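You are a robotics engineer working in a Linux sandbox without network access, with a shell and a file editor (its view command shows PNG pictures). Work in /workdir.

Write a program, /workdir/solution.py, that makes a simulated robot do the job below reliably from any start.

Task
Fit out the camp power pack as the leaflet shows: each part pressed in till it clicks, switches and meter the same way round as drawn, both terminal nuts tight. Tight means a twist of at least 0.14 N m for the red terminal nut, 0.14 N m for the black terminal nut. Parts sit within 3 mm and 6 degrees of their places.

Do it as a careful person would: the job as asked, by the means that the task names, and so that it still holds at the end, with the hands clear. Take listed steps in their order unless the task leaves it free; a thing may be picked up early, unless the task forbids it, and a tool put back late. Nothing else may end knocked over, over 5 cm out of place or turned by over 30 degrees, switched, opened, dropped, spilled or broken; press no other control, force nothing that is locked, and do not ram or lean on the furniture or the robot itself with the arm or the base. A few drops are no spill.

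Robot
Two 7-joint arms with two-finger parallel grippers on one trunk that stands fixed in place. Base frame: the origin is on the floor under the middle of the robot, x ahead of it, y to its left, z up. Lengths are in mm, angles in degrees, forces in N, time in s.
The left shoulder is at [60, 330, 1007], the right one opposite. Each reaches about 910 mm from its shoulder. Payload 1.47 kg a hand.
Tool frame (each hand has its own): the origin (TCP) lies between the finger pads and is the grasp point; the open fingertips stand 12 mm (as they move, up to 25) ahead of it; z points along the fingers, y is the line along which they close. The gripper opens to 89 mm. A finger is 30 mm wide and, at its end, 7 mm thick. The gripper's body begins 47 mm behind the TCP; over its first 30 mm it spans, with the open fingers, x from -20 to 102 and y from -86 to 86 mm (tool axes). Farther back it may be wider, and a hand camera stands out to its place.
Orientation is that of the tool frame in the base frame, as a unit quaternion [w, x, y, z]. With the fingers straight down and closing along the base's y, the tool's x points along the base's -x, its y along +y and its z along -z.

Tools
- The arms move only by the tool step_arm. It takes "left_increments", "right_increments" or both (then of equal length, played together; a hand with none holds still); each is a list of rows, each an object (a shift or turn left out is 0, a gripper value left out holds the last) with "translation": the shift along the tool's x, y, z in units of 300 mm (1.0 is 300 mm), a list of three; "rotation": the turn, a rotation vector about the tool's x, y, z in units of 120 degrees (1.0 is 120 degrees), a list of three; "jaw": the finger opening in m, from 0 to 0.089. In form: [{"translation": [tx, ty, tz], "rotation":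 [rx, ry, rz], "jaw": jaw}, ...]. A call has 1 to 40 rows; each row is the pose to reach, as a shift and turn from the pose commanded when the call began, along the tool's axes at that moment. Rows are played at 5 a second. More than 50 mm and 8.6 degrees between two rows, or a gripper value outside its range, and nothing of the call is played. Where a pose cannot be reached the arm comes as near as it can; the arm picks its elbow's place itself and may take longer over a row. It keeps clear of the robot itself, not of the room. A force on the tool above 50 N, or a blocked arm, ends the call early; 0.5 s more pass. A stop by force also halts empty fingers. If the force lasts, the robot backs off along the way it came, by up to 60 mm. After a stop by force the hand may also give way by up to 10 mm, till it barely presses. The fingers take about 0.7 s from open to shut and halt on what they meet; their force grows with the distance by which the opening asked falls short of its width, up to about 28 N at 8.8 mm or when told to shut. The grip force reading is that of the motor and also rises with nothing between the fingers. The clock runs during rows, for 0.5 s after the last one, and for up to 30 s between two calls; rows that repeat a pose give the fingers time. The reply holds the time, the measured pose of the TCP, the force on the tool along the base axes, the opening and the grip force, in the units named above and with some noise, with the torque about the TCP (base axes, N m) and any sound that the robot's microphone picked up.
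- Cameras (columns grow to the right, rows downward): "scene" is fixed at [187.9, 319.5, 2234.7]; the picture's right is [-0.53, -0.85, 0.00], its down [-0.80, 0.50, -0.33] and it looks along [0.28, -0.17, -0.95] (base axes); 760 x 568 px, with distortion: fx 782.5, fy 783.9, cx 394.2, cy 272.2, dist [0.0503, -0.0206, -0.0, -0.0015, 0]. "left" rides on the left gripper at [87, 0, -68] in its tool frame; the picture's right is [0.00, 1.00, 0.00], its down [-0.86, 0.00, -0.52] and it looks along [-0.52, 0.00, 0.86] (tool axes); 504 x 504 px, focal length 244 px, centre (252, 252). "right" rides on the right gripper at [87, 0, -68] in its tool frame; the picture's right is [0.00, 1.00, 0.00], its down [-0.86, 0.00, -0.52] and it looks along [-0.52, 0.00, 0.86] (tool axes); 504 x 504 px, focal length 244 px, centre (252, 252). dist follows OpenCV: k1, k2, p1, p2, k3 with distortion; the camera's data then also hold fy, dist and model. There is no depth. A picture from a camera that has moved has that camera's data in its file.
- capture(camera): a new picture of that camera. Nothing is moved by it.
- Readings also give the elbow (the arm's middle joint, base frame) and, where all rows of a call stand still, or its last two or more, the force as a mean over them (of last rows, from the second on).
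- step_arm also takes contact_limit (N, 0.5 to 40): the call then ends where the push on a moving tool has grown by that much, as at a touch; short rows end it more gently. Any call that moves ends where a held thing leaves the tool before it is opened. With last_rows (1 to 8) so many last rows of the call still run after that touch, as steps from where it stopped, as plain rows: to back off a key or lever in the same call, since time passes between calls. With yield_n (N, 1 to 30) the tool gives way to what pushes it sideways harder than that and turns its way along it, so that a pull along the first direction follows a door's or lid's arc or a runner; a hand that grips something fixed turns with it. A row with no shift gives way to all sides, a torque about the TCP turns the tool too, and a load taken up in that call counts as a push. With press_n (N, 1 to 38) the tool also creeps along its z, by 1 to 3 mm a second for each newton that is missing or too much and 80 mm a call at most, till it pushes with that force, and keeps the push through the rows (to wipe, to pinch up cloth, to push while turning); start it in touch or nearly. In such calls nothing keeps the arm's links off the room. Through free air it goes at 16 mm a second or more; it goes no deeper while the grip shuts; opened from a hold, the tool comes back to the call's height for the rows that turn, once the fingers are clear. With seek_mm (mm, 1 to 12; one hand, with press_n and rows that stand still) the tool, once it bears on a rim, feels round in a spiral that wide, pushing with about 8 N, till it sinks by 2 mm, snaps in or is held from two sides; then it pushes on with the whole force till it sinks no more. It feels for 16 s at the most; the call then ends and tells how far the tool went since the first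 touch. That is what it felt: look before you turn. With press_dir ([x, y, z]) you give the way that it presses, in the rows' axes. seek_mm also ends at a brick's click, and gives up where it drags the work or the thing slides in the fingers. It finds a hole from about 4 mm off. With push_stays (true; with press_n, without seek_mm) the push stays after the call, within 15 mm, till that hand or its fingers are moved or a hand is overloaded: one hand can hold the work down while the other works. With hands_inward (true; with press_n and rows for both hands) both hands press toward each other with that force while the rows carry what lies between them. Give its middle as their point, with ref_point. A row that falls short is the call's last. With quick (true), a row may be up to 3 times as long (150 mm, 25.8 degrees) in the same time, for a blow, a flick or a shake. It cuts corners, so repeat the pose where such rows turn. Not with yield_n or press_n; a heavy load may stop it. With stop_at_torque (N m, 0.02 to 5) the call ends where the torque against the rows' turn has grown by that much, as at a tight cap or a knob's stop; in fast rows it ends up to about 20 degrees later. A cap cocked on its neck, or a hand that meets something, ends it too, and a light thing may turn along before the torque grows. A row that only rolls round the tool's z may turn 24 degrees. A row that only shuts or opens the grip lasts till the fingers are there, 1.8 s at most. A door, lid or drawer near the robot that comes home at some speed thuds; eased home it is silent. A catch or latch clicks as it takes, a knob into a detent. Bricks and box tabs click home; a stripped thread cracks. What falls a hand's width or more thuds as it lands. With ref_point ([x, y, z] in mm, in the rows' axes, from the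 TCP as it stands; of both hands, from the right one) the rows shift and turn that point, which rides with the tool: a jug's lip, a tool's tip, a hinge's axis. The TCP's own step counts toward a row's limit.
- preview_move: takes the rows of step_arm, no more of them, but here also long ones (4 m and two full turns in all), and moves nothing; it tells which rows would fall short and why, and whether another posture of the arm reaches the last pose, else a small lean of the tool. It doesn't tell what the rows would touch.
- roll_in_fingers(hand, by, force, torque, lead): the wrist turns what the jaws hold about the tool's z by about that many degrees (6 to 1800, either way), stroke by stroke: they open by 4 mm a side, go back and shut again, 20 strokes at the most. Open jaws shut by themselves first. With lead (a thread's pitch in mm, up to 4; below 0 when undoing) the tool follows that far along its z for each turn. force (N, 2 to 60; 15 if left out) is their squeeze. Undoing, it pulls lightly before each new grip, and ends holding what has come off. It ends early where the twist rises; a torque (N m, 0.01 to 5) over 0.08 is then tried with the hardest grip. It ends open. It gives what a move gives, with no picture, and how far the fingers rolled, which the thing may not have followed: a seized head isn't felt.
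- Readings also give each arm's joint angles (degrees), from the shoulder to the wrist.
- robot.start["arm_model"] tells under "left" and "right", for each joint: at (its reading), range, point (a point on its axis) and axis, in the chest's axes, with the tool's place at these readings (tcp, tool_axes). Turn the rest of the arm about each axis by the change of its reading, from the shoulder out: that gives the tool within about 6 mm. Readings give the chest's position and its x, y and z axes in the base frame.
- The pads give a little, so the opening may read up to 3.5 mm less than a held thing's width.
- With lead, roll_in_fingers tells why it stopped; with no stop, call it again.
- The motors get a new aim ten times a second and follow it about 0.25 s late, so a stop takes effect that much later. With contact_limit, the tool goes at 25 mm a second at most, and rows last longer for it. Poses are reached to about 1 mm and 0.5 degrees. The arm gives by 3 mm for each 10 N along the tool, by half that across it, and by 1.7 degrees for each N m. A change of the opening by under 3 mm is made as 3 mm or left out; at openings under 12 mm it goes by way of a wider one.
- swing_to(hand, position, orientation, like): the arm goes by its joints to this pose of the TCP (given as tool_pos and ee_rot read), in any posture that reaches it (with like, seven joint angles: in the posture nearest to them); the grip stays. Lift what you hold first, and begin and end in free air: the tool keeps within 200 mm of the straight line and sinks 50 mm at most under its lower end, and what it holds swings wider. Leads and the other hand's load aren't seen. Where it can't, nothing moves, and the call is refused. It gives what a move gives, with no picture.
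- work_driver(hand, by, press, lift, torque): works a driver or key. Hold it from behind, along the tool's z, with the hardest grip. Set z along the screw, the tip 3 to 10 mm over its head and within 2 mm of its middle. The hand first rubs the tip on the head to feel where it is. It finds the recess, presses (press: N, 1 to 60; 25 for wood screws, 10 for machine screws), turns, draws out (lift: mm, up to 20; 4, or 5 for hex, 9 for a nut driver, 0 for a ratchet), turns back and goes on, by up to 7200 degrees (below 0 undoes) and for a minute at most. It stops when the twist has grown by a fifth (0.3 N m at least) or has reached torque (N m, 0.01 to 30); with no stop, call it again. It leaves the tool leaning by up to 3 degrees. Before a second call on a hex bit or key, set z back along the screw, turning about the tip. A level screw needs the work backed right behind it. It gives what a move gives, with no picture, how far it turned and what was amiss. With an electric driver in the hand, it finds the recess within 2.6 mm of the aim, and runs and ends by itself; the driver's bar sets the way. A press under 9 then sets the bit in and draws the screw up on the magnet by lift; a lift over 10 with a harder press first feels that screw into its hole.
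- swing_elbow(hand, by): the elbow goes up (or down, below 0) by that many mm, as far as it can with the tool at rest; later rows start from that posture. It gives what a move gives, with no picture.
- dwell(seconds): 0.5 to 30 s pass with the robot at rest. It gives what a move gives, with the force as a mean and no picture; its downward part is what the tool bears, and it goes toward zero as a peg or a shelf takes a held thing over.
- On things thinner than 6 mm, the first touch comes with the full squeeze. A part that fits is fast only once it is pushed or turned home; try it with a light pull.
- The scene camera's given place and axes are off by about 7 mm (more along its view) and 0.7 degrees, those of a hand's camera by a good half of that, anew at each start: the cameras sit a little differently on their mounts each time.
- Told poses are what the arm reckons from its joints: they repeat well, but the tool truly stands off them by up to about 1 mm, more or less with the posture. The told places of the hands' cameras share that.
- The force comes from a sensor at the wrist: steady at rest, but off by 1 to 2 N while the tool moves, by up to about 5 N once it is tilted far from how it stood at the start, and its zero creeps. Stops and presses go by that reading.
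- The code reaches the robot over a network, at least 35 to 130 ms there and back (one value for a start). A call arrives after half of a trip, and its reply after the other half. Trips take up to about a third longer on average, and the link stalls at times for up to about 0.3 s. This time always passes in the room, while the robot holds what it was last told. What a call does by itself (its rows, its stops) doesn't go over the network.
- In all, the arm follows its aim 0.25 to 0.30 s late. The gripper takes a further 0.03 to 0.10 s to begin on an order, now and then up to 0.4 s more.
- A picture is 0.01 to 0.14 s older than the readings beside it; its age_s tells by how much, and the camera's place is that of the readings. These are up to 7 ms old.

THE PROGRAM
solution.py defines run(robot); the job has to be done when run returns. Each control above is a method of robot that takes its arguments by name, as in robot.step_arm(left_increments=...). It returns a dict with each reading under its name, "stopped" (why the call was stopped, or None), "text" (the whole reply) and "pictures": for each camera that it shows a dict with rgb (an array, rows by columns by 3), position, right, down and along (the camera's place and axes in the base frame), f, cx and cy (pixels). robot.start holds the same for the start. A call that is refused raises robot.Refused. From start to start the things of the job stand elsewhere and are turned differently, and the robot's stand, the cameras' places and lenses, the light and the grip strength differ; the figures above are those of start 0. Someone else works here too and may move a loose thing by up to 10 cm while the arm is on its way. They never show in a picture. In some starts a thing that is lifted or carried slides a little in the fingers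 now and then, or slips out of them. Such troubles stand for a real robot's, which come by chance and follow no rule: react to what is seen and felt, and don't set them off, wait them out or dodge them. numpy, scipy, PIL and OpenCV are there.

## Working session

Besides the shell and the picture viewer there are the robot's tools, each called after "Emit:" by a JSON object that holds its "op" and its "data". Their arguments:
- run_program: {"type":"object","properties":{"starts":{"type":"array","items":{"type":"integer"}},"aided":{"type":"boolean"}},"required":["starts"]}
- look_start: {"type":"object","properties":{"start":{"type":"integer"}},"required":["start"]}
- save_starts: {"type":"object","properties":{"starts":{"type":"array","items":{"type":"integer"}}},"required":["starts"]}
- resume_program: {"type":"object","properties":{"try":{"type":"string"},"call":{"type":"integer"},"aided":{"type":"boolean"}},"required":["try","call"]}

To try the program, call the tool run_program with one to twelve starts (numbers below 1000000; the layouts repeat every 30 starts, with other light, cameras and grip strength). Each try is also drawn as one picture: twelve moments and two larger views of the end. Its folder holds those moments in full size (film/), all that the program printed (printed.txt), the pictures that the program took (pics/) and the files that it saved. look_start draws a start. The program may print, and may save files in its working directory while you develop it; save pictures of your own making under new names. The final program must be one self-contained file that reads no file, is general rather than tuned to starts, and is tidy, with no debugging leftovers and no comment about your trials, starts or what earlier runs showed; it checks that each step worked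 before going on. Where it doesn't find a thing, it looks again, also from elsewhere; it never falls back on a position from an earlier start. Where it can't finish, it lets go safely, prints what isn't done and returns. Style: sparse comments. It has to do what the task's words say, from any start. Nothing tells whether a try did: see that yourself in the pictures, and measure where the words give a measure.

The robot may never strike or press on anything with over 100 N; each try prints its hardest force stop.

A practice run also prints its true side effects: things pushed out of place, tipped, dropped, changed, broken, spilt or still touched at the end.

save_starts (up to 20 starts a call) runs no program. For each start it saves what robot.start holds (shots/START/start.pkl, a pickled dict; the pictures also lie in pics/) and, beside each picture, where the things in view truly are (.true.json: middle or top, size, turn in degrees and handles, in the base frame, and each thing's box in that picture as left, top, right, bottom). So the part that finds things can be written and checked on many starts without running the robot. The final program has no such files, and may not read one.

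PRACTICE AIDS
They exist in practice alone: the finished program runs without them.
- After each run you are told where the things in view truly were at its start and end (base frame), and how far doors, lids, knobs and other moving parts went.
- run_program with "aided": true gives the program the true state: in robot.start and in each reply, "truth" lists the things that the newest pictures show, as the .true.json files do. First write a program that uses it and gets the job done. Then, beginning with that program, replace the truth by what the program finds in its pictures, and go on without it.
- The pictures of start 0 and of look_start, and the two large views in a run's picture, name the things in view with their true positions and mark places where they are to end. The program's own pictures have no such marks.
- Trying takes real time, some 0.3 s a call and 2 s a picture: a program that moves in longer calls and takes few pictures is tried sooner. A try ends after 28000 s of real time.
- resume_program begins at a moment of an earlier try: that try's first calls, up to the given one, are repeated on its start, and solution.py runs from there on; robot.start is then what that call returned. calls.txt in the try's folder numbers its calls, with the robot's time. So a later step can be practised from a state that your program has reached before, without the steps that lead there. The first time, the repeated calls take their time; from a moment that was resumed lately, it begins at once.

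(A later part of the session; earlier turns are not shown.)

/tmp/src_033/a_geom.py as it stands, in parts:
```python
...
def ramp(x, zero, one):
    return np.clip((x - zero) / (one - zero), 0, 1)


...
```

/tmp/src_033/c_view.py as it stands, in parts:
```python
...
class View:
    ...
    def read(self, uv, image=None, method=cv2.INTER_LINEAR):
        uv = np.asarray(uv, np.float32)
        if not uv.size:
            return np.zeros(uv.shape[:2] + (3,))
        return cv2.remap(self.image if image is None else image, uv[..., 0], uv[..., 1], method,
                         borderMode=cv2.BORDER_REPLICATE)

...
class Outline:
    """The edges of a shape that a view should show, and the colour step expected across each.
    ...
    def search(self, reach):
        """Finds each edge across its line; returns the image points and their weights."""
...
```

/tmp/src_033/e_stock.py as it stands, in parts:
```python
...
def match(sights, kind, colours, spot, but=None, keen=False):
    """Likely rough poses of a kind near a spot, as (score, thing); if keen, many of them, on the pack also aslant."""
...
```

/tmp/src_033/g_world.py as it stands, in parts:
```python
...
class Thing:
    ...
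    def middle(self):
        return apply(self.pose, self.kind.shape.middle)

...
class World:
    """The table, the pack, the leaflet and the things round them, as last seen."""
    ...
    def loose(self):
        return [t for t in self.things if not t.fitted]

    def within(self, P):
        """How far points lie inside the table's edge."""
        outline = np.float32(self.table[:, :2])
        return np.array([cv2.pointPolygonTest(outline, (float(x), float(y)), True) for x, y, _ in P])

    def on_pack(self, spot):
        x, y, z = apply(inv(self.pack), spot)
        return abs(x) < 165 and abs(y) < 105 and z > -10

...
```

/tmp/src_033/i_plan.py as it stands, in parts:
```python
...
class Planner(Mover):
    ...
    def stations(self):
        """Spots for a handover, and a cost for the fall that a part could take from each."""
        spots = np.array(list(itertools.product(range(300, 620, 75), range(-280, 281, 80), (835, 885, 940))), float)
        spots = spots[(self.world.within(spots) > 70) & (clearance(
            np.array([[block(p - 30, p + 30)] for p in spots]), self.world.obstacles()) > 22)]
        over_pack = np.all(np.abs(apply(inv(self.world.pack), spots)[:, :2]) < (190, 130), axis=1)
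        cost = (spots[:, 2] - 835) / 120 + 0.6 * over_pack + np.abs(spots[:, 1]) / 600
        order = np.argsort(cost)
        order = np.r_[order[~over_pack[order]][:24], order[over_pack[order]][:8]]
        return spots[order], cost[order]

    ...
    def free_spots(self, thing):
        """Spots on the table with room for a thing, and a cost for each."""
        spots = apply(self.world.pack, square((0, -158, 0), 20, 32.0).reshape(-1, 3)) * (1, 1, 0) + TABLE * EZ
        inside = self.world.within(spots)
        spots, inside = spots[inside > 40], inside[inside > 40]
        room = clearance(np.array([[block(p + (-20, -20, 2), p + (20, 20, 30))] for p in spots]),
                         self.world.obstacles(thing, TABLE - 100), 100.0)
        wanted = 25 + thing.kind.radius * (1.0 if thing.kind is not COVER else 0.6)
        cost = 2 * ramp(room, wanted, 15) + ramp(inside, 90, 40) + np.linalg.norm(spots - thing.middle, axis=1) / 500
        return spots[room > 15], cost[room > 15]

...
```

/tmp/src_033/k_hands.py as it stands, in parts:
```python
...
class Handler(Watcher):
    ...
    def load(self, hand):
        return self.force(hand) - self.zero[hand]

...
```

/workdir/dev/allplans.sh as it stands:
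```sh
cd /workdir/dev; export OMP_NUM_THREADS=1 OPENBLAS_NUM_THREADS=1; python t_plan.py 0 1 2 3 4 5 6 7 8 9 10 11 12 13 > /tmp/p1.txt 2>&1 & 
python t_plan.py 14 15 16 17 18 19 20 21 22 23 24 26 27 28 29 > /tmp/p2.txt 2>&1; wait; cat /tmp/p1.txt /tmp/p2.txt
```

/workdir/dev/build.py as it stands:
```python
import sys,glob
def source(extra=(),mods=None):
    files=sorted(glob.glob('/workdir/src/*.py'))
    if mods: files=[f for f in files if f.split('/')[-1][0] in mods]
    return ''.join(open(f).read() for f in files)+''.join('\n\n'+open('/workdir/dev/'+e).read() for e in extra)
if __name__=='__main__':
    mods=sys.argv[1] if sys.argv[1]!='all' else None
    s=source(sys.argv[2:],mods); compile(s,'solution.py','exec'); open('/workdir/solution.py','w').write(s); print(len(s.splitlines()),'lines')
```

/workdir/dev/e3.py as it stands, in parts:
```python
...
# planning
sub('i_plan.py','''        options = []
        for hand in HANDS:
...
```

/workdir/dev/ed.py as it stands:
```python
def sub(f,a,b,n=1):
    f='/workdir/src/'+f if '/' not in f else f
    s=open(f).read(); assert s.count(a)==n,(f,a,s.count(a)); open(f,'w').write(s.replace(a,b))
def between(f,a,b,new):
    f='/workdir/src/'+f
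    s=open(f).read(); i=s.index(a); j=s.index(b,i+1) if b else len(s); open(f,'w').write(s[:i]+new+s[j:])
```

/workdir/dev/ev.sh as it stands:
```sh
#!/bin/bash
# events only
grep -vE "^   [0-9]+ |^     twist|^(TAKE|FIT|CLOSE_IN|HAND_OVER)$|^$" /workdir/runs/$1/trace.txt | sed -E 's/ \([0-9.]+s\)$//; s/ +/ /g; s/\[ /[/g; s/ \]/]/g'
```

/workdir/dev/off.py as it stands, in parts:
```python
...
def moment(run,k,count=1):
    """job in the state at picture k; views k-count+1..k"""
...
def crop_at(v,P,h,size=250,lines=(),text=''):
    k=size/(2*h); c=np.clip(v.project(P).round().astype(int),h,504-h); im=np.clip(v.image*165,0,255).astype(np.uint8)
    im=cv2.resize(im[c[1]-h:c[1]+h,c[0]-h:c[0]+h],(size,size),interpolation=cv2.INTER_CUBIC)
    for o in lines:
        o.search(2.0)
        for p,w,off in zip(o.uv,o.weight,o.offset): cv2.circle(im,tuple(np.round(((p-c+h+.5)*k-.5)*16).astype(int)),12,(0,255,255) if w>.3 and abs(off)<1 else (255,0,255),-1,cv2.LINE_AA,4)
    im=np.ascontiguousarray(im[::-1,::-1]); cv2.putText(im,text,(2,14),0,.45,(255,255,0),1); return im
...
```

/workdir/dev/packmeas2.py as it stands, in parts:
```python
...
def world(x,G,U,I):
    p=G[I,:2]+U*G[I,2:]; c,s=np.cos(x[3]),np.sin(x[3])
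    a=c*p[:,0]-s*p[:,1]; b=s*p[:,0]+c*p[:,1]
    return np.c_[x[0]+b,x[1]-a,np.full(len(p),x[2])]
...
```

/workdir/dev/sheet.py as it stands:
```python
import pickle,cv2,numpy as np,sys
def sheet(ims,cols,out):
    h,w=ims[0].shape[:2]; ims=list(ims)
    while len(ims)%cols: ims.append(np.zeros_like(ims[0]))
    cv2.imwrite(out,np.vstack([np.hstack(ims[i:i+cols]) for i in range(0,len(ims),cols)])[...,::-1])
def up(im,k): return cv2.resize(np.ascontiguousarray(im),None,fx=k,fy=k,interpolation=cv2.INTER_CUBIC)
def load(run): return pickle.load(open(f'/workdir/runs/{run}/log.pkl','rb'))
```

```bash
cd /workdir/dev; export OMP_NUM_THREADS=1; cat > t_falls.py <<'E'
from off import *
import re,os
rows=[]
for d in sorted(glob.glob('/workdir/runs/0[23]*_start*')):
    run=d.split('/')[-1]
    if not os.path.exists(d+'/trace.txt') or not os.path.exists(d+'/states.pkl'): continue
    L=open(d+'/trace.txt').read().splitlines()
    try: S=pickle.load(open(d+'/states.pkl','rb'))
    except Exception: continue
    st=[s for k,s in S.items() if isinstance(k,str) and k.startswith('call')]
    if not st: continue
    w=World([np.array([60,330,1007.]),np.array([60,-330,1007.])]); w.pack,w.table,w.leaflet=st[0]['pack'],st[0]['table'],st[0]['leaflet']
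    for i,l in enumerate(L):
        g=re.match(r"GATHER \[\('([\w ]+)', array\((\[.*?\])",l)
        if not g: continue
        back=' '.join(L[max(0,i-30):i])
        if 'slipped out' not in back: continue
        where=re.findall(r'TROUBLE in (\w+): the [\w ]+ slipped',back)[0]
        spot=np.array(eval(g.group(2))); found=None; lost=False
        for x in L[i+1:]:
            if x.startswith('STEP'): break
            if x.startswith('RETAKE'): found=spot; break
            f=re.search(r"'"+g.group(1)+r" (\[.*?\])",x) if x.startswith('DISCOVER') else None
            if f: found=np.array([float(v) for v in f.group(1)[1:-1].split()]); break
            if 'not to be seen' in x: lost=True; break
        try: ins=w.within(spot[None])[0]
        except Exception: ins=np.nan
        rows.append((run,'F' if 'FAULT' in back else 'n',g.group(1),where,bool(w.on_pack(spot)),round(spot[2]),round(ins),None if found is None else round(np.linalg.norm((found-spot)[:2])),lost))
for r in rows:
    if r[1]=='n' or r[-1] or (r[7] or 0)>110: print(*r)
print(len(rows))
E
python t_falls.py
```

```text
Traceback (most recent call last):
  File "/workdir/dev/t_falls.py", line 28, in <module>
    rows.append((run,'F' if 'FAULT' in back else 'n',g.group(1),where,bool(w.on_pack(spot)),round(spot[2]),round(ins),None if found is None else round(np.linalg.norm((found-spot)[:2])),lost))
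                                                                                                                                                                       ~~~~~^~~~~
ValueError: operands could not be broadcast together with shapes (2,) (3,) 
```

```bash
cd /workdir/dev; export OMP_NUM_THREADS=1; sed -i 's/(found-spot)\[:2\]/found[:2]-spot[:2]/' t_falls.py; python t_falls.py; cat ../src/g_world.py | sed -n 1,107p
```

```text
029_start30 F red key fit True 938 193 148 False
029_start31 F clear cover fit True 935 198 None True
029_start33 F black nut fit True 933 291 168 False
029_start33 n black lighter outlet fit False 909 54 94 False
029_start33 n clear cover fit False 920 248 6 False
029_start33 n clear cover take False 822 248 7 False
029_start33 n clear cover take False 820 244 6 False
029_start35 n yellow switch fit False 930 298 34 False
029_start36 n yellow fuse take False 799 147 25 False
029_start51 F yellow fuse fit True 937 143 None True
029_start54 n clear cover slide False 980 56 None False
029_start54 n yellow fuse lay_down False 848 190 159 False
030_start37 F red fuse fit True 938 127 181 False
030_start38 n clear cover fit False 922 261 46 False
030_start39 n black nut fit False 928 201 88 False
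030_start39 n yellow fuse lay_down False 847 212 113 False
030_start39 n green fuse lay_down False 876 115 80 False
030_start40 F red nut fit True 931 293 154 False
030_start40 n red switch lay_down True 916 206 19 False
030_start40 F blue fuse fit False 920 194 120 False
030_start41 n blue switch lay_down False 878 185 161 False
030_start41 n red switch pull_out True 885 124 13 False
030_start43 n black lighter outlet lay_down False 891 250 26 False
030_start43 F blue switch fit False 920 88 120 False
030_start43 F clear cover fit True 936 133 None True
030_start44 F green fuse fit True 938 197 None True
030_start44 F blue fuse fit False 920 227 258 False
030_start44 F red key fit True 937 189 176 False
030_start45 n red nut fit True 913 254 15 False
030_start45 n grey relay hand_over False 878 208 18 False
030_start45 n yellow fuse lay_down False 878 114 None False
030_start45 n clear cover slide False 939 49 89 False
030_start45 n clear cover lay_down False 946 28 122 False
030_start46 F blue USB outlet fit False 919 177 135 False
030_start46 F clear cover fit True 939 122 None True
031_start10 n clear cover take False 816 32 79 False
032_start61 n black nut fit False 935 212 None True
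032_start66 n grey relay fit True 893 215 0 False
033_start72 n black nut fit False 918 267 43 False
033_start72 n green switch fit True 920 219 39 False
033_start73 n black lighter outlet lay_down False 832 50 4 False
033_start73 n yellow switch hand_over False 898 44 None True
033_start73 n blue fuse lay_down False 917 100 68 False
108


# ---------------------------------------------------------------- what stands where

class Trouble(Exception):
    """A step did not work out."""


class Blocked(Trouble):
    """An arm cannot get where it is to go."""


class Lost(Trouble):
    """A part cannot be found."""


class Thing:
    """A loose thing, or a part that has been fitted."""

    def __init__(self, kind, colour, T):
        self.kind, self.colour, self.pose = kind, colour, T
        self.fitted, self.fit, self.share = False, 0.0, 0.0

    def __str__(self):
        return f"{self.colour} {self.kind.name}"

    @property
    def middle(self):
        return apply(self.pose, self.kind.shape.middle)

    @property
    def rest(self):
        return int(np.argmax([rest[2, :3] @ self.pose[2, :3] for rest in self.kind.rests]))

    @property
    def upright(self):
        return self.kind.rests[self.rest][2, 2] > 0.9

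    def blocks(self):
        return moved(self.kind.shape.blocks, self.pose)

    def bodies(self):
        return [apply(self.pose, s.points) for s in self.kind.shape.solids if not s.flat]


class Hold:
    """A thing in a hand: its pose in the tool frame, the opening that holds it, and how it would rest."""

    def __init__(self, thing, T, width, rest):
        self.thing, self.pose, self.width, self.rest = thing, T, width, rest

    def blocks(self):
        return moved(self.thing.kind.shape.blocks, self.pose)


class World:
    """The table, the pack, the leaflet and the things round them, as last seen."""

    def __init__(self, shoulders):
        self.pack = self.leaflet = self.table = None
        self.things = []
        self.columns = np.array([block((x - 62, y - 62, TABLE), (x + 62, y + 62, z + 50)) for x, y, z in shoulders])

    def loose(self):
        return [t for t in self.things if not t.fitted]

    def within(self, P):
        """How far points lie inside the table's edge."""
        outline = np.float32(self.table[:, :2])
        return np.array([cv2.pointPolygonTest(outline, (float(x), float(y)), True) for x, y, _ in P])

    def on_pack(self, spot):
        x, y, z = apply(inv(self.pack), spot)
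        return abs(x) < 165 and abs(y) < 105 and z > -10

    def in_doubt(self, thing):
        """True for a thing on the pack whose pose the pictures do not quite bear out."""
        return self.on_pack(thing.middle) and thing.fit < 0.55

    def face(self):
        """The corners of the pack's face, convex bodies that hide it, and its holes."""
        holes = [s for s in PACK.solids[1:] if s.flat and s.colour in ("hole", "black")]
        return (apply(self.pack, corners((-160, -100, 0), (160, 100, 0))),
                [apply(self.pack, s.points) for s in PACK.solids[1:] if s not in holes] + self.fitted_bodies(),
                [apply(self.pack, s.points) for s in holes])

    def fitted_bodies(self):
        return [body for t in self.things if t.fitted for body in t.bodies()]

    def fixtures(self):
        """Convex bodies that hide the table."""
        sheet = apply(self.leaflet, corners((-218, -4, -3), (218, 300, 0)))
        under = apply(self.leaflet, corners((-218, 0, 0), (218, 430, 0))) * (1, 1, 0) + TABLE * EZ
        case = apply(self.pack, corners((-162, -102, -PACK_HEIGHT), (162, 102, 0)))
        return [np.vstack([sheet, under]), case, *block_corners(moved(PACK.blocks[1:], self.pack)), *self.fitted_bodies()]

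    def obstacles(self, skip=None, floor=TABLE):
        """Blocks for all that stands in the way, but for a thing or a list of things."""
        skip = skip if isinstance(skip, list) else [skip]
        if self.pack is None:
            return np.concatenate([[block((-500, -2000, 0), (2000, 2000, 1005))], self.columns])
        out = [[block((-500, -2000, 0), (2000, 2000, floor))], self.columns, moved(PACK.blocks, self.pack)]
        if self.leaflet is None:
            out.append(moved(block((-420, 180, -85), (420, 700, 180))[None], self.pack))
        else:
            out.append(moved(block((-222, -4, -12), (222, 305, 4))[None], self.leaflet))
        return np.concatenate(out + [t.blocks() for t in self.things if t not in skip])
```

```bash
cd /workdir/dev; export OMP_NUM_THREADS=1; cat > /tmp/e.py <<'E'
from ed import *
sub('i_plan.py','''        cost = 2 * ramp(room, wanted, 15) + ramp(inside, 90, 40) + np''','''        cost = 2 * ramp(room, wanted, 15) + 2 * ramp(inside, 140, 40) + np''')
sub('i_plan.py','''        cost = (spots[:, 2] - 835) / 120 + 0.6 * over_pack + np.abs(spots[:, 1]) / 600
''','''        cost = (spots[:, 2] - 835) / 120 + 0.6 * over_pack + np.abs(spots[:, 1]) / 600 + ramp(self.world.within(spots), 170, 70)
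''')
E
PYTHONPATH=. python /tmp/e.py; bash allplans.sh > /tmp/plans_new.txt; f(){ sed -E 's/^([0-9]+) [0-9]+s/\1/' $1; }; diff <(f /tmp/plans_old.txt) <(f /tmp/plans_new.txt) | grep '^[<>]' | sort -k2,2n -s | cut -c1-200 | sed -E 's/\[[^]]*\]//g' | head -64; grep -c FAIL /tmp/plans_new.txt
```

```text
< 0 14fu:l8>l3 15fu:l8>l3 18co:l7~>l1
> 0 2li:r8 14fu:l8>l3 15fu:l8>l3 18co:l7~>l1
< 2 3li:l23-dragl9>l2 6sw:l7>r3 7sw:l7 9sw:r8>r3 16fu:l12>l3 18co:l16-dragl1
> 2 3li:l23-dragl9>l2 6sw:l8>r3 7sw:l8>r3 9sw:r8>r3 16fu:l13>l3 18co:l16-dragl1
< 12 6sw:l12~>r3 7sw:l9~>l3 11re:r9~>r2 14fu:r8>r3 15fu:l8>l3 16fu:l6>l3
> 12 6sw:l12~>r3 7sw:l9~>l4 11re:r9~>r2 14fu:r8>r3 15fu:l8>l3 16fu:l6>l3
< 13 3li:r9>l3 4US:r8>l3 6sw:l32-stick(cover left 9 True tilt 20 wide True)l11>r3 7sw:l8>r3 9sw:l9~>l3 11re:l30-stick(cover left 8 True tilt 7 wide False)r4 13fu:r10>r3 17fu:l1
> 13 3li:r10>l3 4US:r9>l3 6sw:l32-stick(cover left 9 True tilt 20 wide True)l12>r3 7sw:l9>r3 9sw:l9~>l4 11re:l30-stick(cover left 8 True tilt 7 wide False)r4 13fu:r10>r3 17fu:r
< 15 4US:r6>l3 6sw:l8>r3 7sw:l8>r3 9sw:l10>l4 13fu:l13>l3 14fu:l28-stick(cover left 6 True tilt 20 wide True)l12>l3 15fu:l11>l3 16fu:r9>r3 17fu:l11~>l3
> 15 4US:r7>l3 6sw:l9>r3 7sw:l9>r3 9sw:l10>l4 13fu:l14>l4 14fu:l29-stick(cover left 6 True tilt 20 wide True)l13>l4 15fu:l12>l3 16fu:r9>r3 17fu:l12~>l4
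< 16 8sw:l8>l3 11re:r8>l2
> 16 8sw:l8>l3 11re:r9>l3
< 18 8sw:r8>l3
> 18 8sw:r8>r3
< 20 6sw:l9>r3 8sw:l6>l3 16fu:l8>l3
> 20 6sw:r10>r3 8sw:l7>l3 16fu:l9>l3
< 22 3li:r7>l2 14fu:l14~>l3 16fu:l9~>l3 17fu:l9>l3
> 22 3li:r8>l2 6sw:l7 14fu:l15~>l3 16fu:l9~>l3 17fu:l9>l4
< 23 1nu:r11>r3 11re:l8>l2 13fu:l12>l3 16fu:l9~>l3 18co:l11~>l1 19ke:r8>l3
> 23 1nu:r11>r3 11re:l8>l2 13fu:l12>l3 16fu:l10~>l3 18co:l12~>l1 19ke:r9>l4
< 26 4US:r6>l2 6sw:l9>r3 12fu:l9>l4 13fu:l9>l4 19ke:r7~>r3
> 26 4US:r7>l2 6sw:l10>r3 7sw:l8>r3 12fu:l10>l5 13fu:l10>l4 19ke:r7~>r3
< 27 7sw:l7>l3 8sw:r8>r3 9sw:r7>r3
> 27 7sw:l8>l3 8sw:r9>r3 9sw:r7>r3
0
```

```bash
cd /workdir; bash dev/ev.sh 033_start74 | awk '/STEP 6 /{f=1} /STEP 7 /{f=0} f' | cut -c1-150 | head -40; grep -n -B8 -A3 "refused the swing" runs/033_start76/trace.txt | cut -c1-200
```

```text
STEP 6 blue switch call 360 t=664
PLAN 3.9 blue switch left at [261. 175. 751.] lean 10 w26 o40 snug=True to None
CONFIRM blue fuse True fit 0.86 moved [-2.6 -0.3] 0.5
CONFIRM* blue switch True fit 0.78 moved [-2.5 0.1] 1.4
TROUBLE in take: the fingers did not close as expected on the blue switch
RECOVER
PLAN 5.0 blue switch right at [259. 175. 751.] lean 0 w26 o40 snug=True to None
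CONFIRM* blue switch False GONE fit 0.78 moved [0. 0.] 0.0
DISCOVER 1 ['blue switch [275. 253. 751.] r0 0.36']
PLAN 5.3 blue switch left at [275. 253. 751.] lean 10 w26 o33 snug=True to None
CONFIRM* blue switch True fit 0.41 moved [4.5 6.6] 11.2
PLAN 8.9 blue switch left at [280. 257. 751.] lean 20 w32 o46 snug=True to [603. 380. 749.]
CONFIRM* blue switch True fit 0.35 moved [1.2 -1.2] 3.9
TROUBLE in take: the fingers did not close as expected on the blue switch
RECOVER
PLAN 8.6 blue switch left at [281. 257. 751.] lean 10 w32 o46 snug=True to [601. 372. 749.]
CONFIRM* blue switch True fit 0.75 moved [-10.8 -7.5] 175.5
PLAN 8.5 blue switch left at [271. 255. 751.] lean 10 w26 o33 snug=True to None
CONFIRM* blue switch True fit 0.79 moved [-1. 0.8] 0.1
LOCATE 0 [0.9 0.1 0.4] [-0. -0.1 0.1]
LOCATE 0 [0.2 -0.5 0.7] [0. 0. 0.]
REFUSED swing_to it found no way there; nothing moved
PACK 0.72 [-0.1 -1.6 -0.1] [0. 0. -0.]
LOCATE 0 [1.1 -0.4 0.5] [-0.1 -0.1 0.]
PRESSED False 6N h=10.7
SEEK False
PRESSED False 7N h=10.1
PRESSED False 28N h=3.6
SEEK False
SEATED True False err [-0.9 0.3 3.6] [-0.7 -2.1 3.1] F=-2
PUSH_HOME
PRESSED True 24N 
1614-   1293 [2139|3215]  r  p=[677.4, -584.3, 822.4] f=[0.2, -0.3, -0.6] o=14.0/28.1 q=[-23, 48, 0, 71, 0, 61, -37]  
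1615-HAND_OVER
1616-   1294 [2141|3218]  r  p=[676.4, -583.8, 923.7] f=[0.1, -0.6, 0.0] o=14.0/28.1 q=[-23, 43, 0, 62, 0, 75, -37]  
1617-REFUSED swing_to it found no way there; nothing moved
1618-REFUSED swing_to it found no way there; nothing moved
1619-REFUSED swing_to it found no way there; nothing moved
1620-REFUSED swing_to it found no way there; nothing moved
1621-REFUSED swing_to it found no way there; nothing moved
1622:TROUBLE in hand_over: the arm refused the swing
1623-RECOVER
1624-SET_ASIDE
1625-LAY_DOWN
```

```bash
cd /workdir/dev; export OMP_NUM_THREADS=1; awk '/STEP 6 /{f=1} /STEP 7 /{f=0} f' ../runs/033_start74/trace.txt | grep -E "picture|CONFIRM\*|DISCOVER" | head -14; cat t_why.py; cat ../src/e_stock.py
```

```text
   365 picture #37 left
CONFIRM* blue switch True  fit 0.78 moved [-2.5  0.1] 1.4
   377 picture #38 right
CONFIRM* blue switch False GONE fit 0.78 moved [0. 0.] 0.0
DISCOVER 1 ['blue switch [275. 253. 751.] r0 0.36']
   384 picture #39 left
CONFIRM* blue switch True  fit 0.41 moved [4.5 6.6] 11.2
   388 picture #40 left
CONFIRM* blue switch True  fit 0.35 moved [ 1.2 -1.2] 3.9
   397 picture #41 left
CONFIRM* blue switch True  fit 0.75 moved [-10.8  -7.5] 175.5
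   401 picture #42 left
CONFIRM* blue switch True  fit 0.79 moved [-1.   0.8] 0.1
   413 picture #43 left
from off import *
# t_why.py RUN first last x y KIND colour [pack]
run=sys.argv[1]; a,b=map(int,sys.argv[2:4]); spot=np.array([float(sys.argv[4]),float(sys.argv[5]),TABLE+10]); kind=KINDS[sys.argv[6]]; col=sys.argv[7]
m,vs=moment(run,b,b-a+1); w=m.world; on=len(sys.argv)>8
if on: spot[2]=835
w.things=[t for t in w.things if np.linalg.norm(t.middle[:2]-spot[:2])>15]
sights=[Sight(v,w,on) for v in vs]
for s in sights:
    for t in w.loose(): s.take(t)
ims=[]
ch=best_sights(sights,spot,kind.radius); res=[]
for i,(score,t) in enumerate(sorted(match(ch,kind,[col],spot,keen=True),key=lambda e:-e[0])[:60]):
    v=worth(ch,t); res.append((t.fit,i,score/len(ch),v,t))
for fit,i,score,v,t in sorted(res,key=lambda r:-r[0])[:4]:
    print('rank',i,'rest',t.rest,'rough %.0f/%.0f'%(score,res[0][2]),t.middle.round(1),'tilt %.0f'%angle(t.pose[:3,2],EZ),'worth %.0f/%.0f fit %.2f share %.2f'%(v,max(r[3] for r in res),t.fit,t.share),explained(ch,t).round())
    ims+=crops(sights,t,count=2,size=190)
sheet(ims,8,'/tmp/s.png')


# ---------------------------------------------------------------- finding the loose things

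HUES = dict(red=(2, 8), orange=(25, 7), wood=(35, 8), yellow=(47, 8), green=(125, 25), blue=(221, 16))
SEEDS = list(HUES) + ["black", "white", "clear"]
STOCK = [step[:2] for step in STEPS] + [(RACK, "wood"), (BLOCK, "wood")]


def by_kind(pairs):
    return {kind: list(dict.fromkeys(c for k, c in pairs if k is kind)) for kind, _ in pairs}


def likeness(rgb):
    """How much each pixel looks like each colour, on a ground that is 1."""
    hue, sat, value = np.moveaxis(cv2.cvtColor(np.maximum(rgb, 1e-3), cv2.COLOR_RGB2HSV), -1, 0)
    blueness = (rgb[..., 2] - rgb[..., 0]) / np.maximum(value, 0.3)
    vivid, dull = ramp(sat, 0.15, 0.3) * ramp(value, 0.25, 0.45), ramp(sat, 0.28, 0.16)
    out = {name: vivid * ramp(np.abs(wrap(hue - centre)), 1.7 * width, width) for name, (centre, width) in HUES.items()}
    out["black"] = ramp(value, 0.9, 0.6) * ramp(sat * value, 0.18, 0.1)
    out["hole"] = ramp(value, 0.72, 0.55)
    out["white"] = out["grey"] = dull * ramp(value, 0.35, 0.5) * (0.75 + ramp(np.abs(value - 1), 0.03, 0.07) / 4)
    out["clear"], out["tinted"] = (ramp(blueness, *span) * dull * ramp(value, 0.6, 0.72) for span in ((0.02, 0.05), (0.012, 0.036)))
    out["bright"] = dull * ramp(value, 1.05, 1.12)
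    out["bare"] = ramp(sat, 0.2, 0.1) * ramp(value, 0.58, 0.88) * (1 - out["bright"])
    return out


def gains(like):
    """For each colour, how much better it explains each pixel than the bare ground does."""
    out = {name: 1.25 * value - 0.25 - 0.75 * like["bare"] - 0.25 * like["bare"] * value
           for name, value in like.items()}
    out["grey"] = out["grey"] - 0.6 * like["black"]
    out["white"] = out["white"] - like["black"]
    out["glass"] = 0.6 - 1.4 * like["bright"] - 0.4 * like["bare"]
    out["clear"] = like["grey"] * (1 - like["hole"]) * (2 * like["tinted"] - 1)
    return out


class Sight:
    """A view of the table or of the pack's face, evened out so that this ground is 1 all over."""

    def __init__(self, view, world, on_pack=False):
        self.view, self.on_pack = view, on_pack
        ground, covers, holes = world.face() if on_pack else (world.table, world.fixtures(), [])
        self.level = world.pack[2, 3] if on_pack else TABLE
        self.hidden = view.hidden | ~view.mask([ground]) | view.mask(covers, 3)
        small = cv2.resize(view.image, None, fx=1 / 6, fy=1 / 6, interpolation=cv2.INTER_AREA)
        veiled = view.mask([body for t in world.loose() if t.kind is COVER for body in t.bodies()])
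        shown = cv2.resize(np.float32(self.hidden | veiled), small.shape[1::-1], interpolation=cv2.INTER_AREA) == 0
        light = np.ones(3, np.float32)
        for tint, dark, blur in ((0.1, 0.7, 40), (0.035, 0.85, 12), (0.025, 0.9, 5), (0.02, 0.92, 4)):
            ratio = small / light
            value = ratio.mean(2)
            bare = np.float32(shown & (np.ptp(ratio, axis=2) < tint) & (value > dark) & (value * dark < 1))[..., None]
            light = ((cv2.GaussianBlur(small * bare, (0, 0), blur) + 0.01 * light)
                     / (cv2.GaussianBlur(bare, (0, 0), blur)[..., None] + 0.01))
        self.image = view.image / cv2.resize(light, view.image.shape[1::-1])
        self.hidden |= view.mask(holes, 3) & (self.image[..., 1:].max(2) < 1.08) & (self.image[..., 0] < 1.3)
        self.taken, self.fitted = {}, [t.blocks() for t in world.things if t.fitted and on_pack]

    def covered(self, but=None, hidden=None):
        out = (self.hidden if hidden is None else hidden).flatten()
        for thing, pixels in self.taken.items():
            out[pixels] |= thing is not but
        return out.reshape(self.hidden.shape)

    def take(self, thing):
        grow = 2 + int(1.5 * self.view.f / np.linalg.norm(thing.middle - self.view.eye))
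        self.taken[thing] = np.flatnonzero(self.view.mask(thing.bodies(), grow))

    def sample(self, P, but=None):
        """How much points look like each colour, and which of them are shown."""
        like = likeness(self.view.read(self.view.project(P), self.image))
        if self.on_pack:
            like["clear"] = like["tinted"] = like["bright"]
        return like, self.view.shows(P, self.covered(but))

    def labels(self, shape, T, P):
        """Which solid should be seen at each of the points."""
        rays = P.reshape(-1, 3) - self.view.eye
        reach, solid = shape.cast(apply(inv(T), self.view.eye), rays @ T[:3, :3])
        return np.where(self.view.eye[2] + reach * rays[:, 2] > self.level - 0.5, solid, -1)

    def outliner(self, thing, but=None):
        """A function that gives a thing's outline at a pose."""
        hidden = self.covered(but, self.view.hidden if self.on_pack else None)
        ground = "face" if self.on_pack else "table"
        return lambda T: Outline(self.view, thing.kind.shape, T, thing.colour, hidden, ground, floor=self.level - 0.5)


def best_sights(sights, spot, radius, but=None, count=3):
    """The views that show a spot best."""
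    P = square(spot, 4, radius / 4)
    worth = np.array([(s.view.shows(P, s.covered(but)).mean() * (s.view.eye - spot)[2]) ** 2
                      / np.sum((s.view.eye - spot) ** 2) ** 2 for s in sights])
    return [sights[k] for k in np.argsort(-worth)[:count] if worth[k] > 0.15 * worth.max()]


def match(sights, kind, colours, spot, but=None, keen=False):
    """Likely rough poses of a kind near a spot, as (score, thing); if keen, many of them, on the pack also aslant."""
    shape, on_pack = kind.shape, sights[0].on_pack
    cell, half, reach = kind.radius / 15, 21, 13
    centre = np.array([*spot[:2], sights[0].level + 12])
    ways = [((k, lift), yaw, np.eye(3)) for k, yaw in kind.ways
            for lift in ({0, -kind.sink, 14} if on_pack and kind.rests[k][2, 2] > 0.9 else {0})]
    if keen and on_pack:
        ways += [((k, -3), yaw, rot(rot(EZ, side) @ EX, 25)) for k, yaw in kind.ways if yaw % 30 == 0
                 for side in range(0, 360, 60)]
    poses = []
    for (k, lift), yaw, tilt in ways:
        R = tilt @ rot(EZ, yaw) @ kind.rests[k][:3, :3]
        poses.append(pose(R, (*(centre - R @ shape.middle)[:2], sights[0].level + lift - (shape.points @ R[2]).min())))
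    scores = np.zeros((len(poses), len(colours), (2 * reach + 1) ** 2), np.float32)
    for sight in sights:
        like, shown = sight.sample(square(centre, half + reach, cell), but)
        gain = gains(like)
        seen = np.array([sight.labels(shape, T, square(centre, half, cell)) for T in poses])
        for name in {s.colour for s in shape.solids}:
            template = np.float32(np.isin(seen, [i for i, s in enumerate(shape.solids) if s.colour == name]))
            for k, colour in enumerate(colours if name == "paint" else [name]):
                windows = sliding_window_view(np.float32(gain[colour] * shown), (2 * half + 1,) * 2)
                product = template @ windows.reshape(scores.shape[2], -1).T
                scores[:, slice(k, k + 1) if name == "paint" else slice(None)] += product[:, None]
    steps, out = square(np.zeros(3), reach, cell).reshape(-1, 3), []
    for lie in sorted({way[0] for way in ways}):
        mine = [way for way in range(len(ways)) if ways[way][0] == lie]
        for _ in range(24 if keen else 2):
            if mine:
                way, k, at = np.unravel_index(np.argmax(scores[mine]), scores[mine].shape)
                way = mine[way]
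                out.append((scores[way, k, at] * cell ** 2 * (1.0 if lie[0] < kind.usual or keen else 0.85),
                            Thing(kind, colours[k], shift(*steps[at]) @ poses[way])))
                mine = [w for w in mine if w != way and (keen or abs(wrap(ways[w][1] - ways[way][1])) > 20)]
    return out


def explained(sights, thing, but=None):
    """The area that a thing explains better than the bare table, the area shown and the area hidden."""
    cell = thing.kind.radius / 24
    P = square(thing.middle, 36, cell)
    total = area = unseen = 0.0
    for sight in sights:
        like, shown = sight.sample(P, but)
        gain, seen = gains(like), sight.labels(thing.kind.shape, thing.pose, P).reshape(shown.shape)
        for i, solid in enumerate(thing.kind.shape.solids):
            total += gain[solid.tint(thing.colour)][shown & (seen == i)].sum()
        area += (shown & (seen >= 0)).sum()
        unseen += (~shown & (seen >= 0)).sum()
    return np.array([total, area, unseen]) * cell ** 2


def settle(sights, thing, but=None):
    """Fits a thing's pose to its edges; on the pack it may lie aslant."""
    shape, outliners = thing.kind.shape, [s.outliner(thing, but) for s in sights]

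    def outlines(T):
        return [outliner(T) for outliner in outliners]

    nearest = min(np.linalg.norm(s.view.eye - thing.middle) for s in sights)
    first = float(np.clip((2 + thing.kind.radius / 30) * sights[0].view.f / nearest, 2.5, 7))
    thing.pose = refine(outlines, shape, thing.pose, (2, 2, 0.01, 0.01, 0.01, 8), np.geomspace(first, 1.5, 4))
    thing.fit = support(outlines(thing.pose))
    if sights[0].on_pack:
        aslant = refine(outlines, shape, thing.pose, (2, 2, 3, 8, 8, 8), np.geomspace(1.5 * first, 1.5, 7))
        fit = support(outlines(aslant))
        if fit > thing.fit + 0.07:
            thing.pose, thing.fit = aslant, fit
    return thing


def worth(sights, thing, but=None):
    """Settles a thing's pose and tells how well the views bear it out; 0 if they do not."""
    gain, area, unseen = explained(sights, settle(sights, thing, but), but) / len(sights)
    if thing.colour == "grey" and not sights[0].on_pack:  # hard to tell from the table but by its edges
        gain = max(gain, (thing.fit - 0.3) * area)
    thing.share = gain / max(area, 1)
    plain = thing.fit > 0.3 and thing.share > 0.2 or thing.fit > 0.12 and thing.kind is COVER and thing.share > 0.4
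    if thing.kind is not COVER and any(clearance(thing.blocks()[None], other)[0] < -4 for other in sights[0].fitted):
        return 0.0
    return gain * (thing.fit + 0.1) if plain and area > (0.2 if sights[0].on_pack else 0.6) * unseen else 0.0


def identify(sights, spot, kinds, but=None, keen=False):
    """The thing that best explains what the views show at a spot, if any does, and its worth."""
    found = []
    for kind, colours in kinds.items():
        chosen = best_sights(sights, spot, kind.radius, but)
        rough = match(chosen, kind, colours, spot, but, keen) if chosen else []
        if rough and kind.radius > 50:
            chosen = best_sights(sights, rough[0][1].middle, kind.radius, but) or chosen
            rough = match(chosen, kind, colours, rough[0][1].middle, but)
        found += [(score / len(chosen), thing, chosen) for score, thing in rough]
    found.sort(key=lambda entry: -entry[0])
    rated = [(thing, worth(chosen, thing, but)) for score, thing, chosen in found[:48 if keen else 7]
             if score > (0.5 if keen else 0.6) * found[0][0]]
    return max([(None, 0.0)] + rated, key=lambda entry: entry[1])


def discover(sights, centre, radius, wanted, keen=False):
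    """Finds the things round a spot that are not accounted for yet."""
    cell = 3.0
    P = square((*centre[:2], sights[0].level + 10), int(radius / cell), cell)
    likes, weights = [], []
    for sight in sights:
        like, shown = sight.sample(P)
        like["white"], like["black"] = like["bright"], like["black"] * like["hole"]
        likes.append(np.float16([like[name] for name in SEEDS]))
        weights.append(shown * np.float32((300 / np.linalg.norm(P - sight.view.eye, axis=2)) ** 4))
    total = np.maximum(sum(weights), 0.3)
    tried, found = np.zeros(total.shape, bool), []
    maps, looks = None, 0
    while looks < (5 if keen else np.inf):
        if maps is None:
            maps = sum(like * (w * s.view.shows(P, s.covered())) for like, w, s in zip(likes, weights, sights)) / total
            maps = ndimage.gaussian_filter(maps, (0, 2, 2))
        strength = maps.sum(0) * ~tried
        at = np.unravel_index(np.argmax(strength), strength.shape)
        if strength[at] < 0.35:
            break
        present = {name for name, value in zip(SEEDS, maps[(slice(None), *at)]) if value > 0.2 * strength[at]}
        present |= {"grey"} if "white" in present else set()
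        kinds = {kind: colours for kind, colours in wanted.items()
                 if present & {s.tint(c) for s in kind.shape.solids for c in colours if not s.flat}}
        tried |= np.linalg.norm(P - P[at], axis=2) < 14
        thing, looks = identify(sights, P[at], kinds, keen=keen)[0], looks + bool(kinds)
        if thing and (thing.fit > 0.42 or not keen):
            found.append(thing)
            maps = None
            for sight in sights:
                sight.take(thing)
    return sorted(found, key=lambda t: -t.fit)
```

```bash
cd /workdir/dev; export OMP_NUM_THREADS=1; cat > /tmp/t.py <<'E'
from off import *
ims=[]
for k in (38,39,40,41):
    m,vs=moment('033_start74',k); w=m.world
    spot=np.array([273,254,751.])
    near=[(str(t),t.middle.round()) for t in w.loose() if np.linalg.norm(t.middle-spot)<70]; print(k,near)
    sw=[t for t in w.loose() if str(t)=='blue switch']
    ims.append(crop_at(vs[0],spot,int(min(200,60*vs[0].f/np.linalg.norm(spot-vs[0].eye))),320,[Outline(vs[0],t.kind.shape,t.pose,t.colour) for t in sw if k>38],str(k)))
sheet(ims,4,'/tmp/s.png')
E
PYTHONPATH=.:$PYTHONPATH python /tmp/t.py
```

```text
38 [('wood rack', array([338., 237., 751.]))]
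39 [('wood rack', array([337., 236., 751.])), ('blue switch', array([275., 253., 751.]))]
40 [('wood rack', array([338., 237., 751.])), ('blue switch', array([280., 257., 751.]))]
41 [('wood rack', array([337., 237., 751.])), ('blue switch', array([281., 257., 751.]))]
```

View /tmp/s.png

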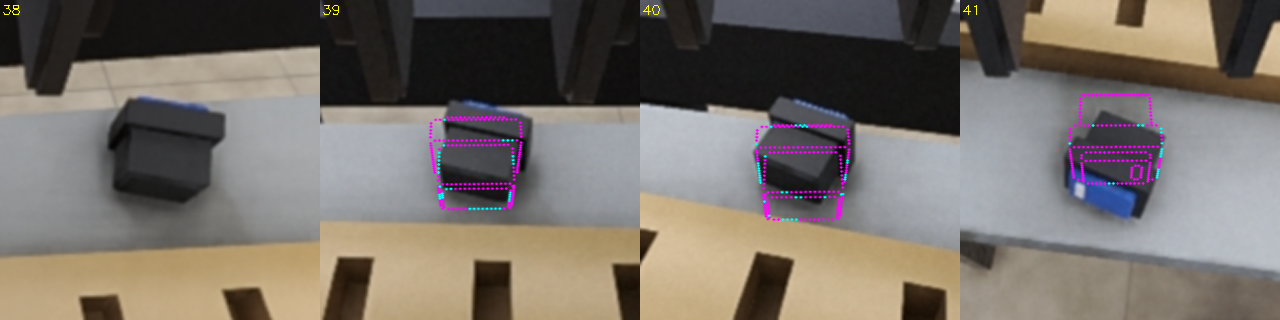

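```bash
cd /workdir; grep -h "CONFIRM\* .* True" runs/03[23]_*/trace.txt | grep -v cover | awk '{for(i=1;i<=NF;i++) if($i=="fit") {f=$(i+1); b=int(f*20)/20; c[b]++}} END{for(k in c) print k,c[k]}' | sort -n | tr '\n' ';'; echo; grep "CONFIRM\* .* True  fit 0\.[0-4]" runs/03[23]_*/trace.txt | grep -v cover | cut -c1-130
```

```text
0.3 9;0.35 5;0.4 2;0.45 2;0.5 9;0.55 9;0.6 22;0.65 60;0.7 114;0.75 154;0.8 130;0.85 76;0.9 17;
runs/032_start61/trace.txt:CONFIRM* grey relay True  fit 0.35 moved [20.2  5.5] 158.1
runs/032_start61/trace.txt:CONFIRM* grey relay True  fit 0.34 moved [18.  10.4] 179.1
runs/032_start61/trace.txt:CONFIRM* grey relay True  fit 0.34 moved [17.4  8.9] 179.9
runs/032_start61/trace.txt:CONFIRM* grey relay True  fit 0.34 moved [17.2 10.5] 180.0
runs/032_start61/trace.txt:CONFIRM* grey relay True  fit 0.36 moved [19.1  5. ] 159.7
runs/032_start61/trace.txt:CONFIRM* grey relay True  fit 0.30 moved [-0.6 -1.3] 19.6
runs/032_start61/trace.txt:CONFIRM* grey relay True  fit 0.30 moved [20.  5.] 157.6
runs/032_start61/trace.txt:CONFIRM* grey relay True  fit 0.32 moved [20.1  5.8] 158.0
runs/032_start61/trace.txt:CONFIRM* grey relay True  fit 0.31 moved [17.6 10.2] 179.5
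runs/032_start61/trace.txt:CONFIRM* grey relay True  fit 0.30 moved [20.1  5.1] 158.1
runs/032_start61/trace.txt:CONFIRM* grey relay True  fit 0.38 moved [17.4  9.7] 179.5
runs/032_start61/trace.txt:CONFIRM* grey relay True  fit 0.37 moved [17.4 10.1] 180.0
runs/032_start61/trace.txt:CONFIRM* grey relay True  fit 0.30 moved [-0.3 -0. ] 0.4
runs/032_start64/trace.txt:CONFIRM* grey relay True  fit 0.44 moved [-0.9  0.4] 0.8
runs/033_start73/trace.txt:CONFIRM* blue switch True  fit 0.46 moved [-1.4  1.1] 0.7
runs/033_start74/trace.txt:CONFIRM* blue switch True  fit 0.41 moved [4.5 6.6] 11.2
runs/033_start74/trace.txt:CONFIRM* blue switch True  fit 0.35 moved [ 1.2 -1.2] 3.9
runs/033_start75/trace.txt:CONFIRM* red switch True  fit 0.49 moved [0.4 1.6] 0.5
```

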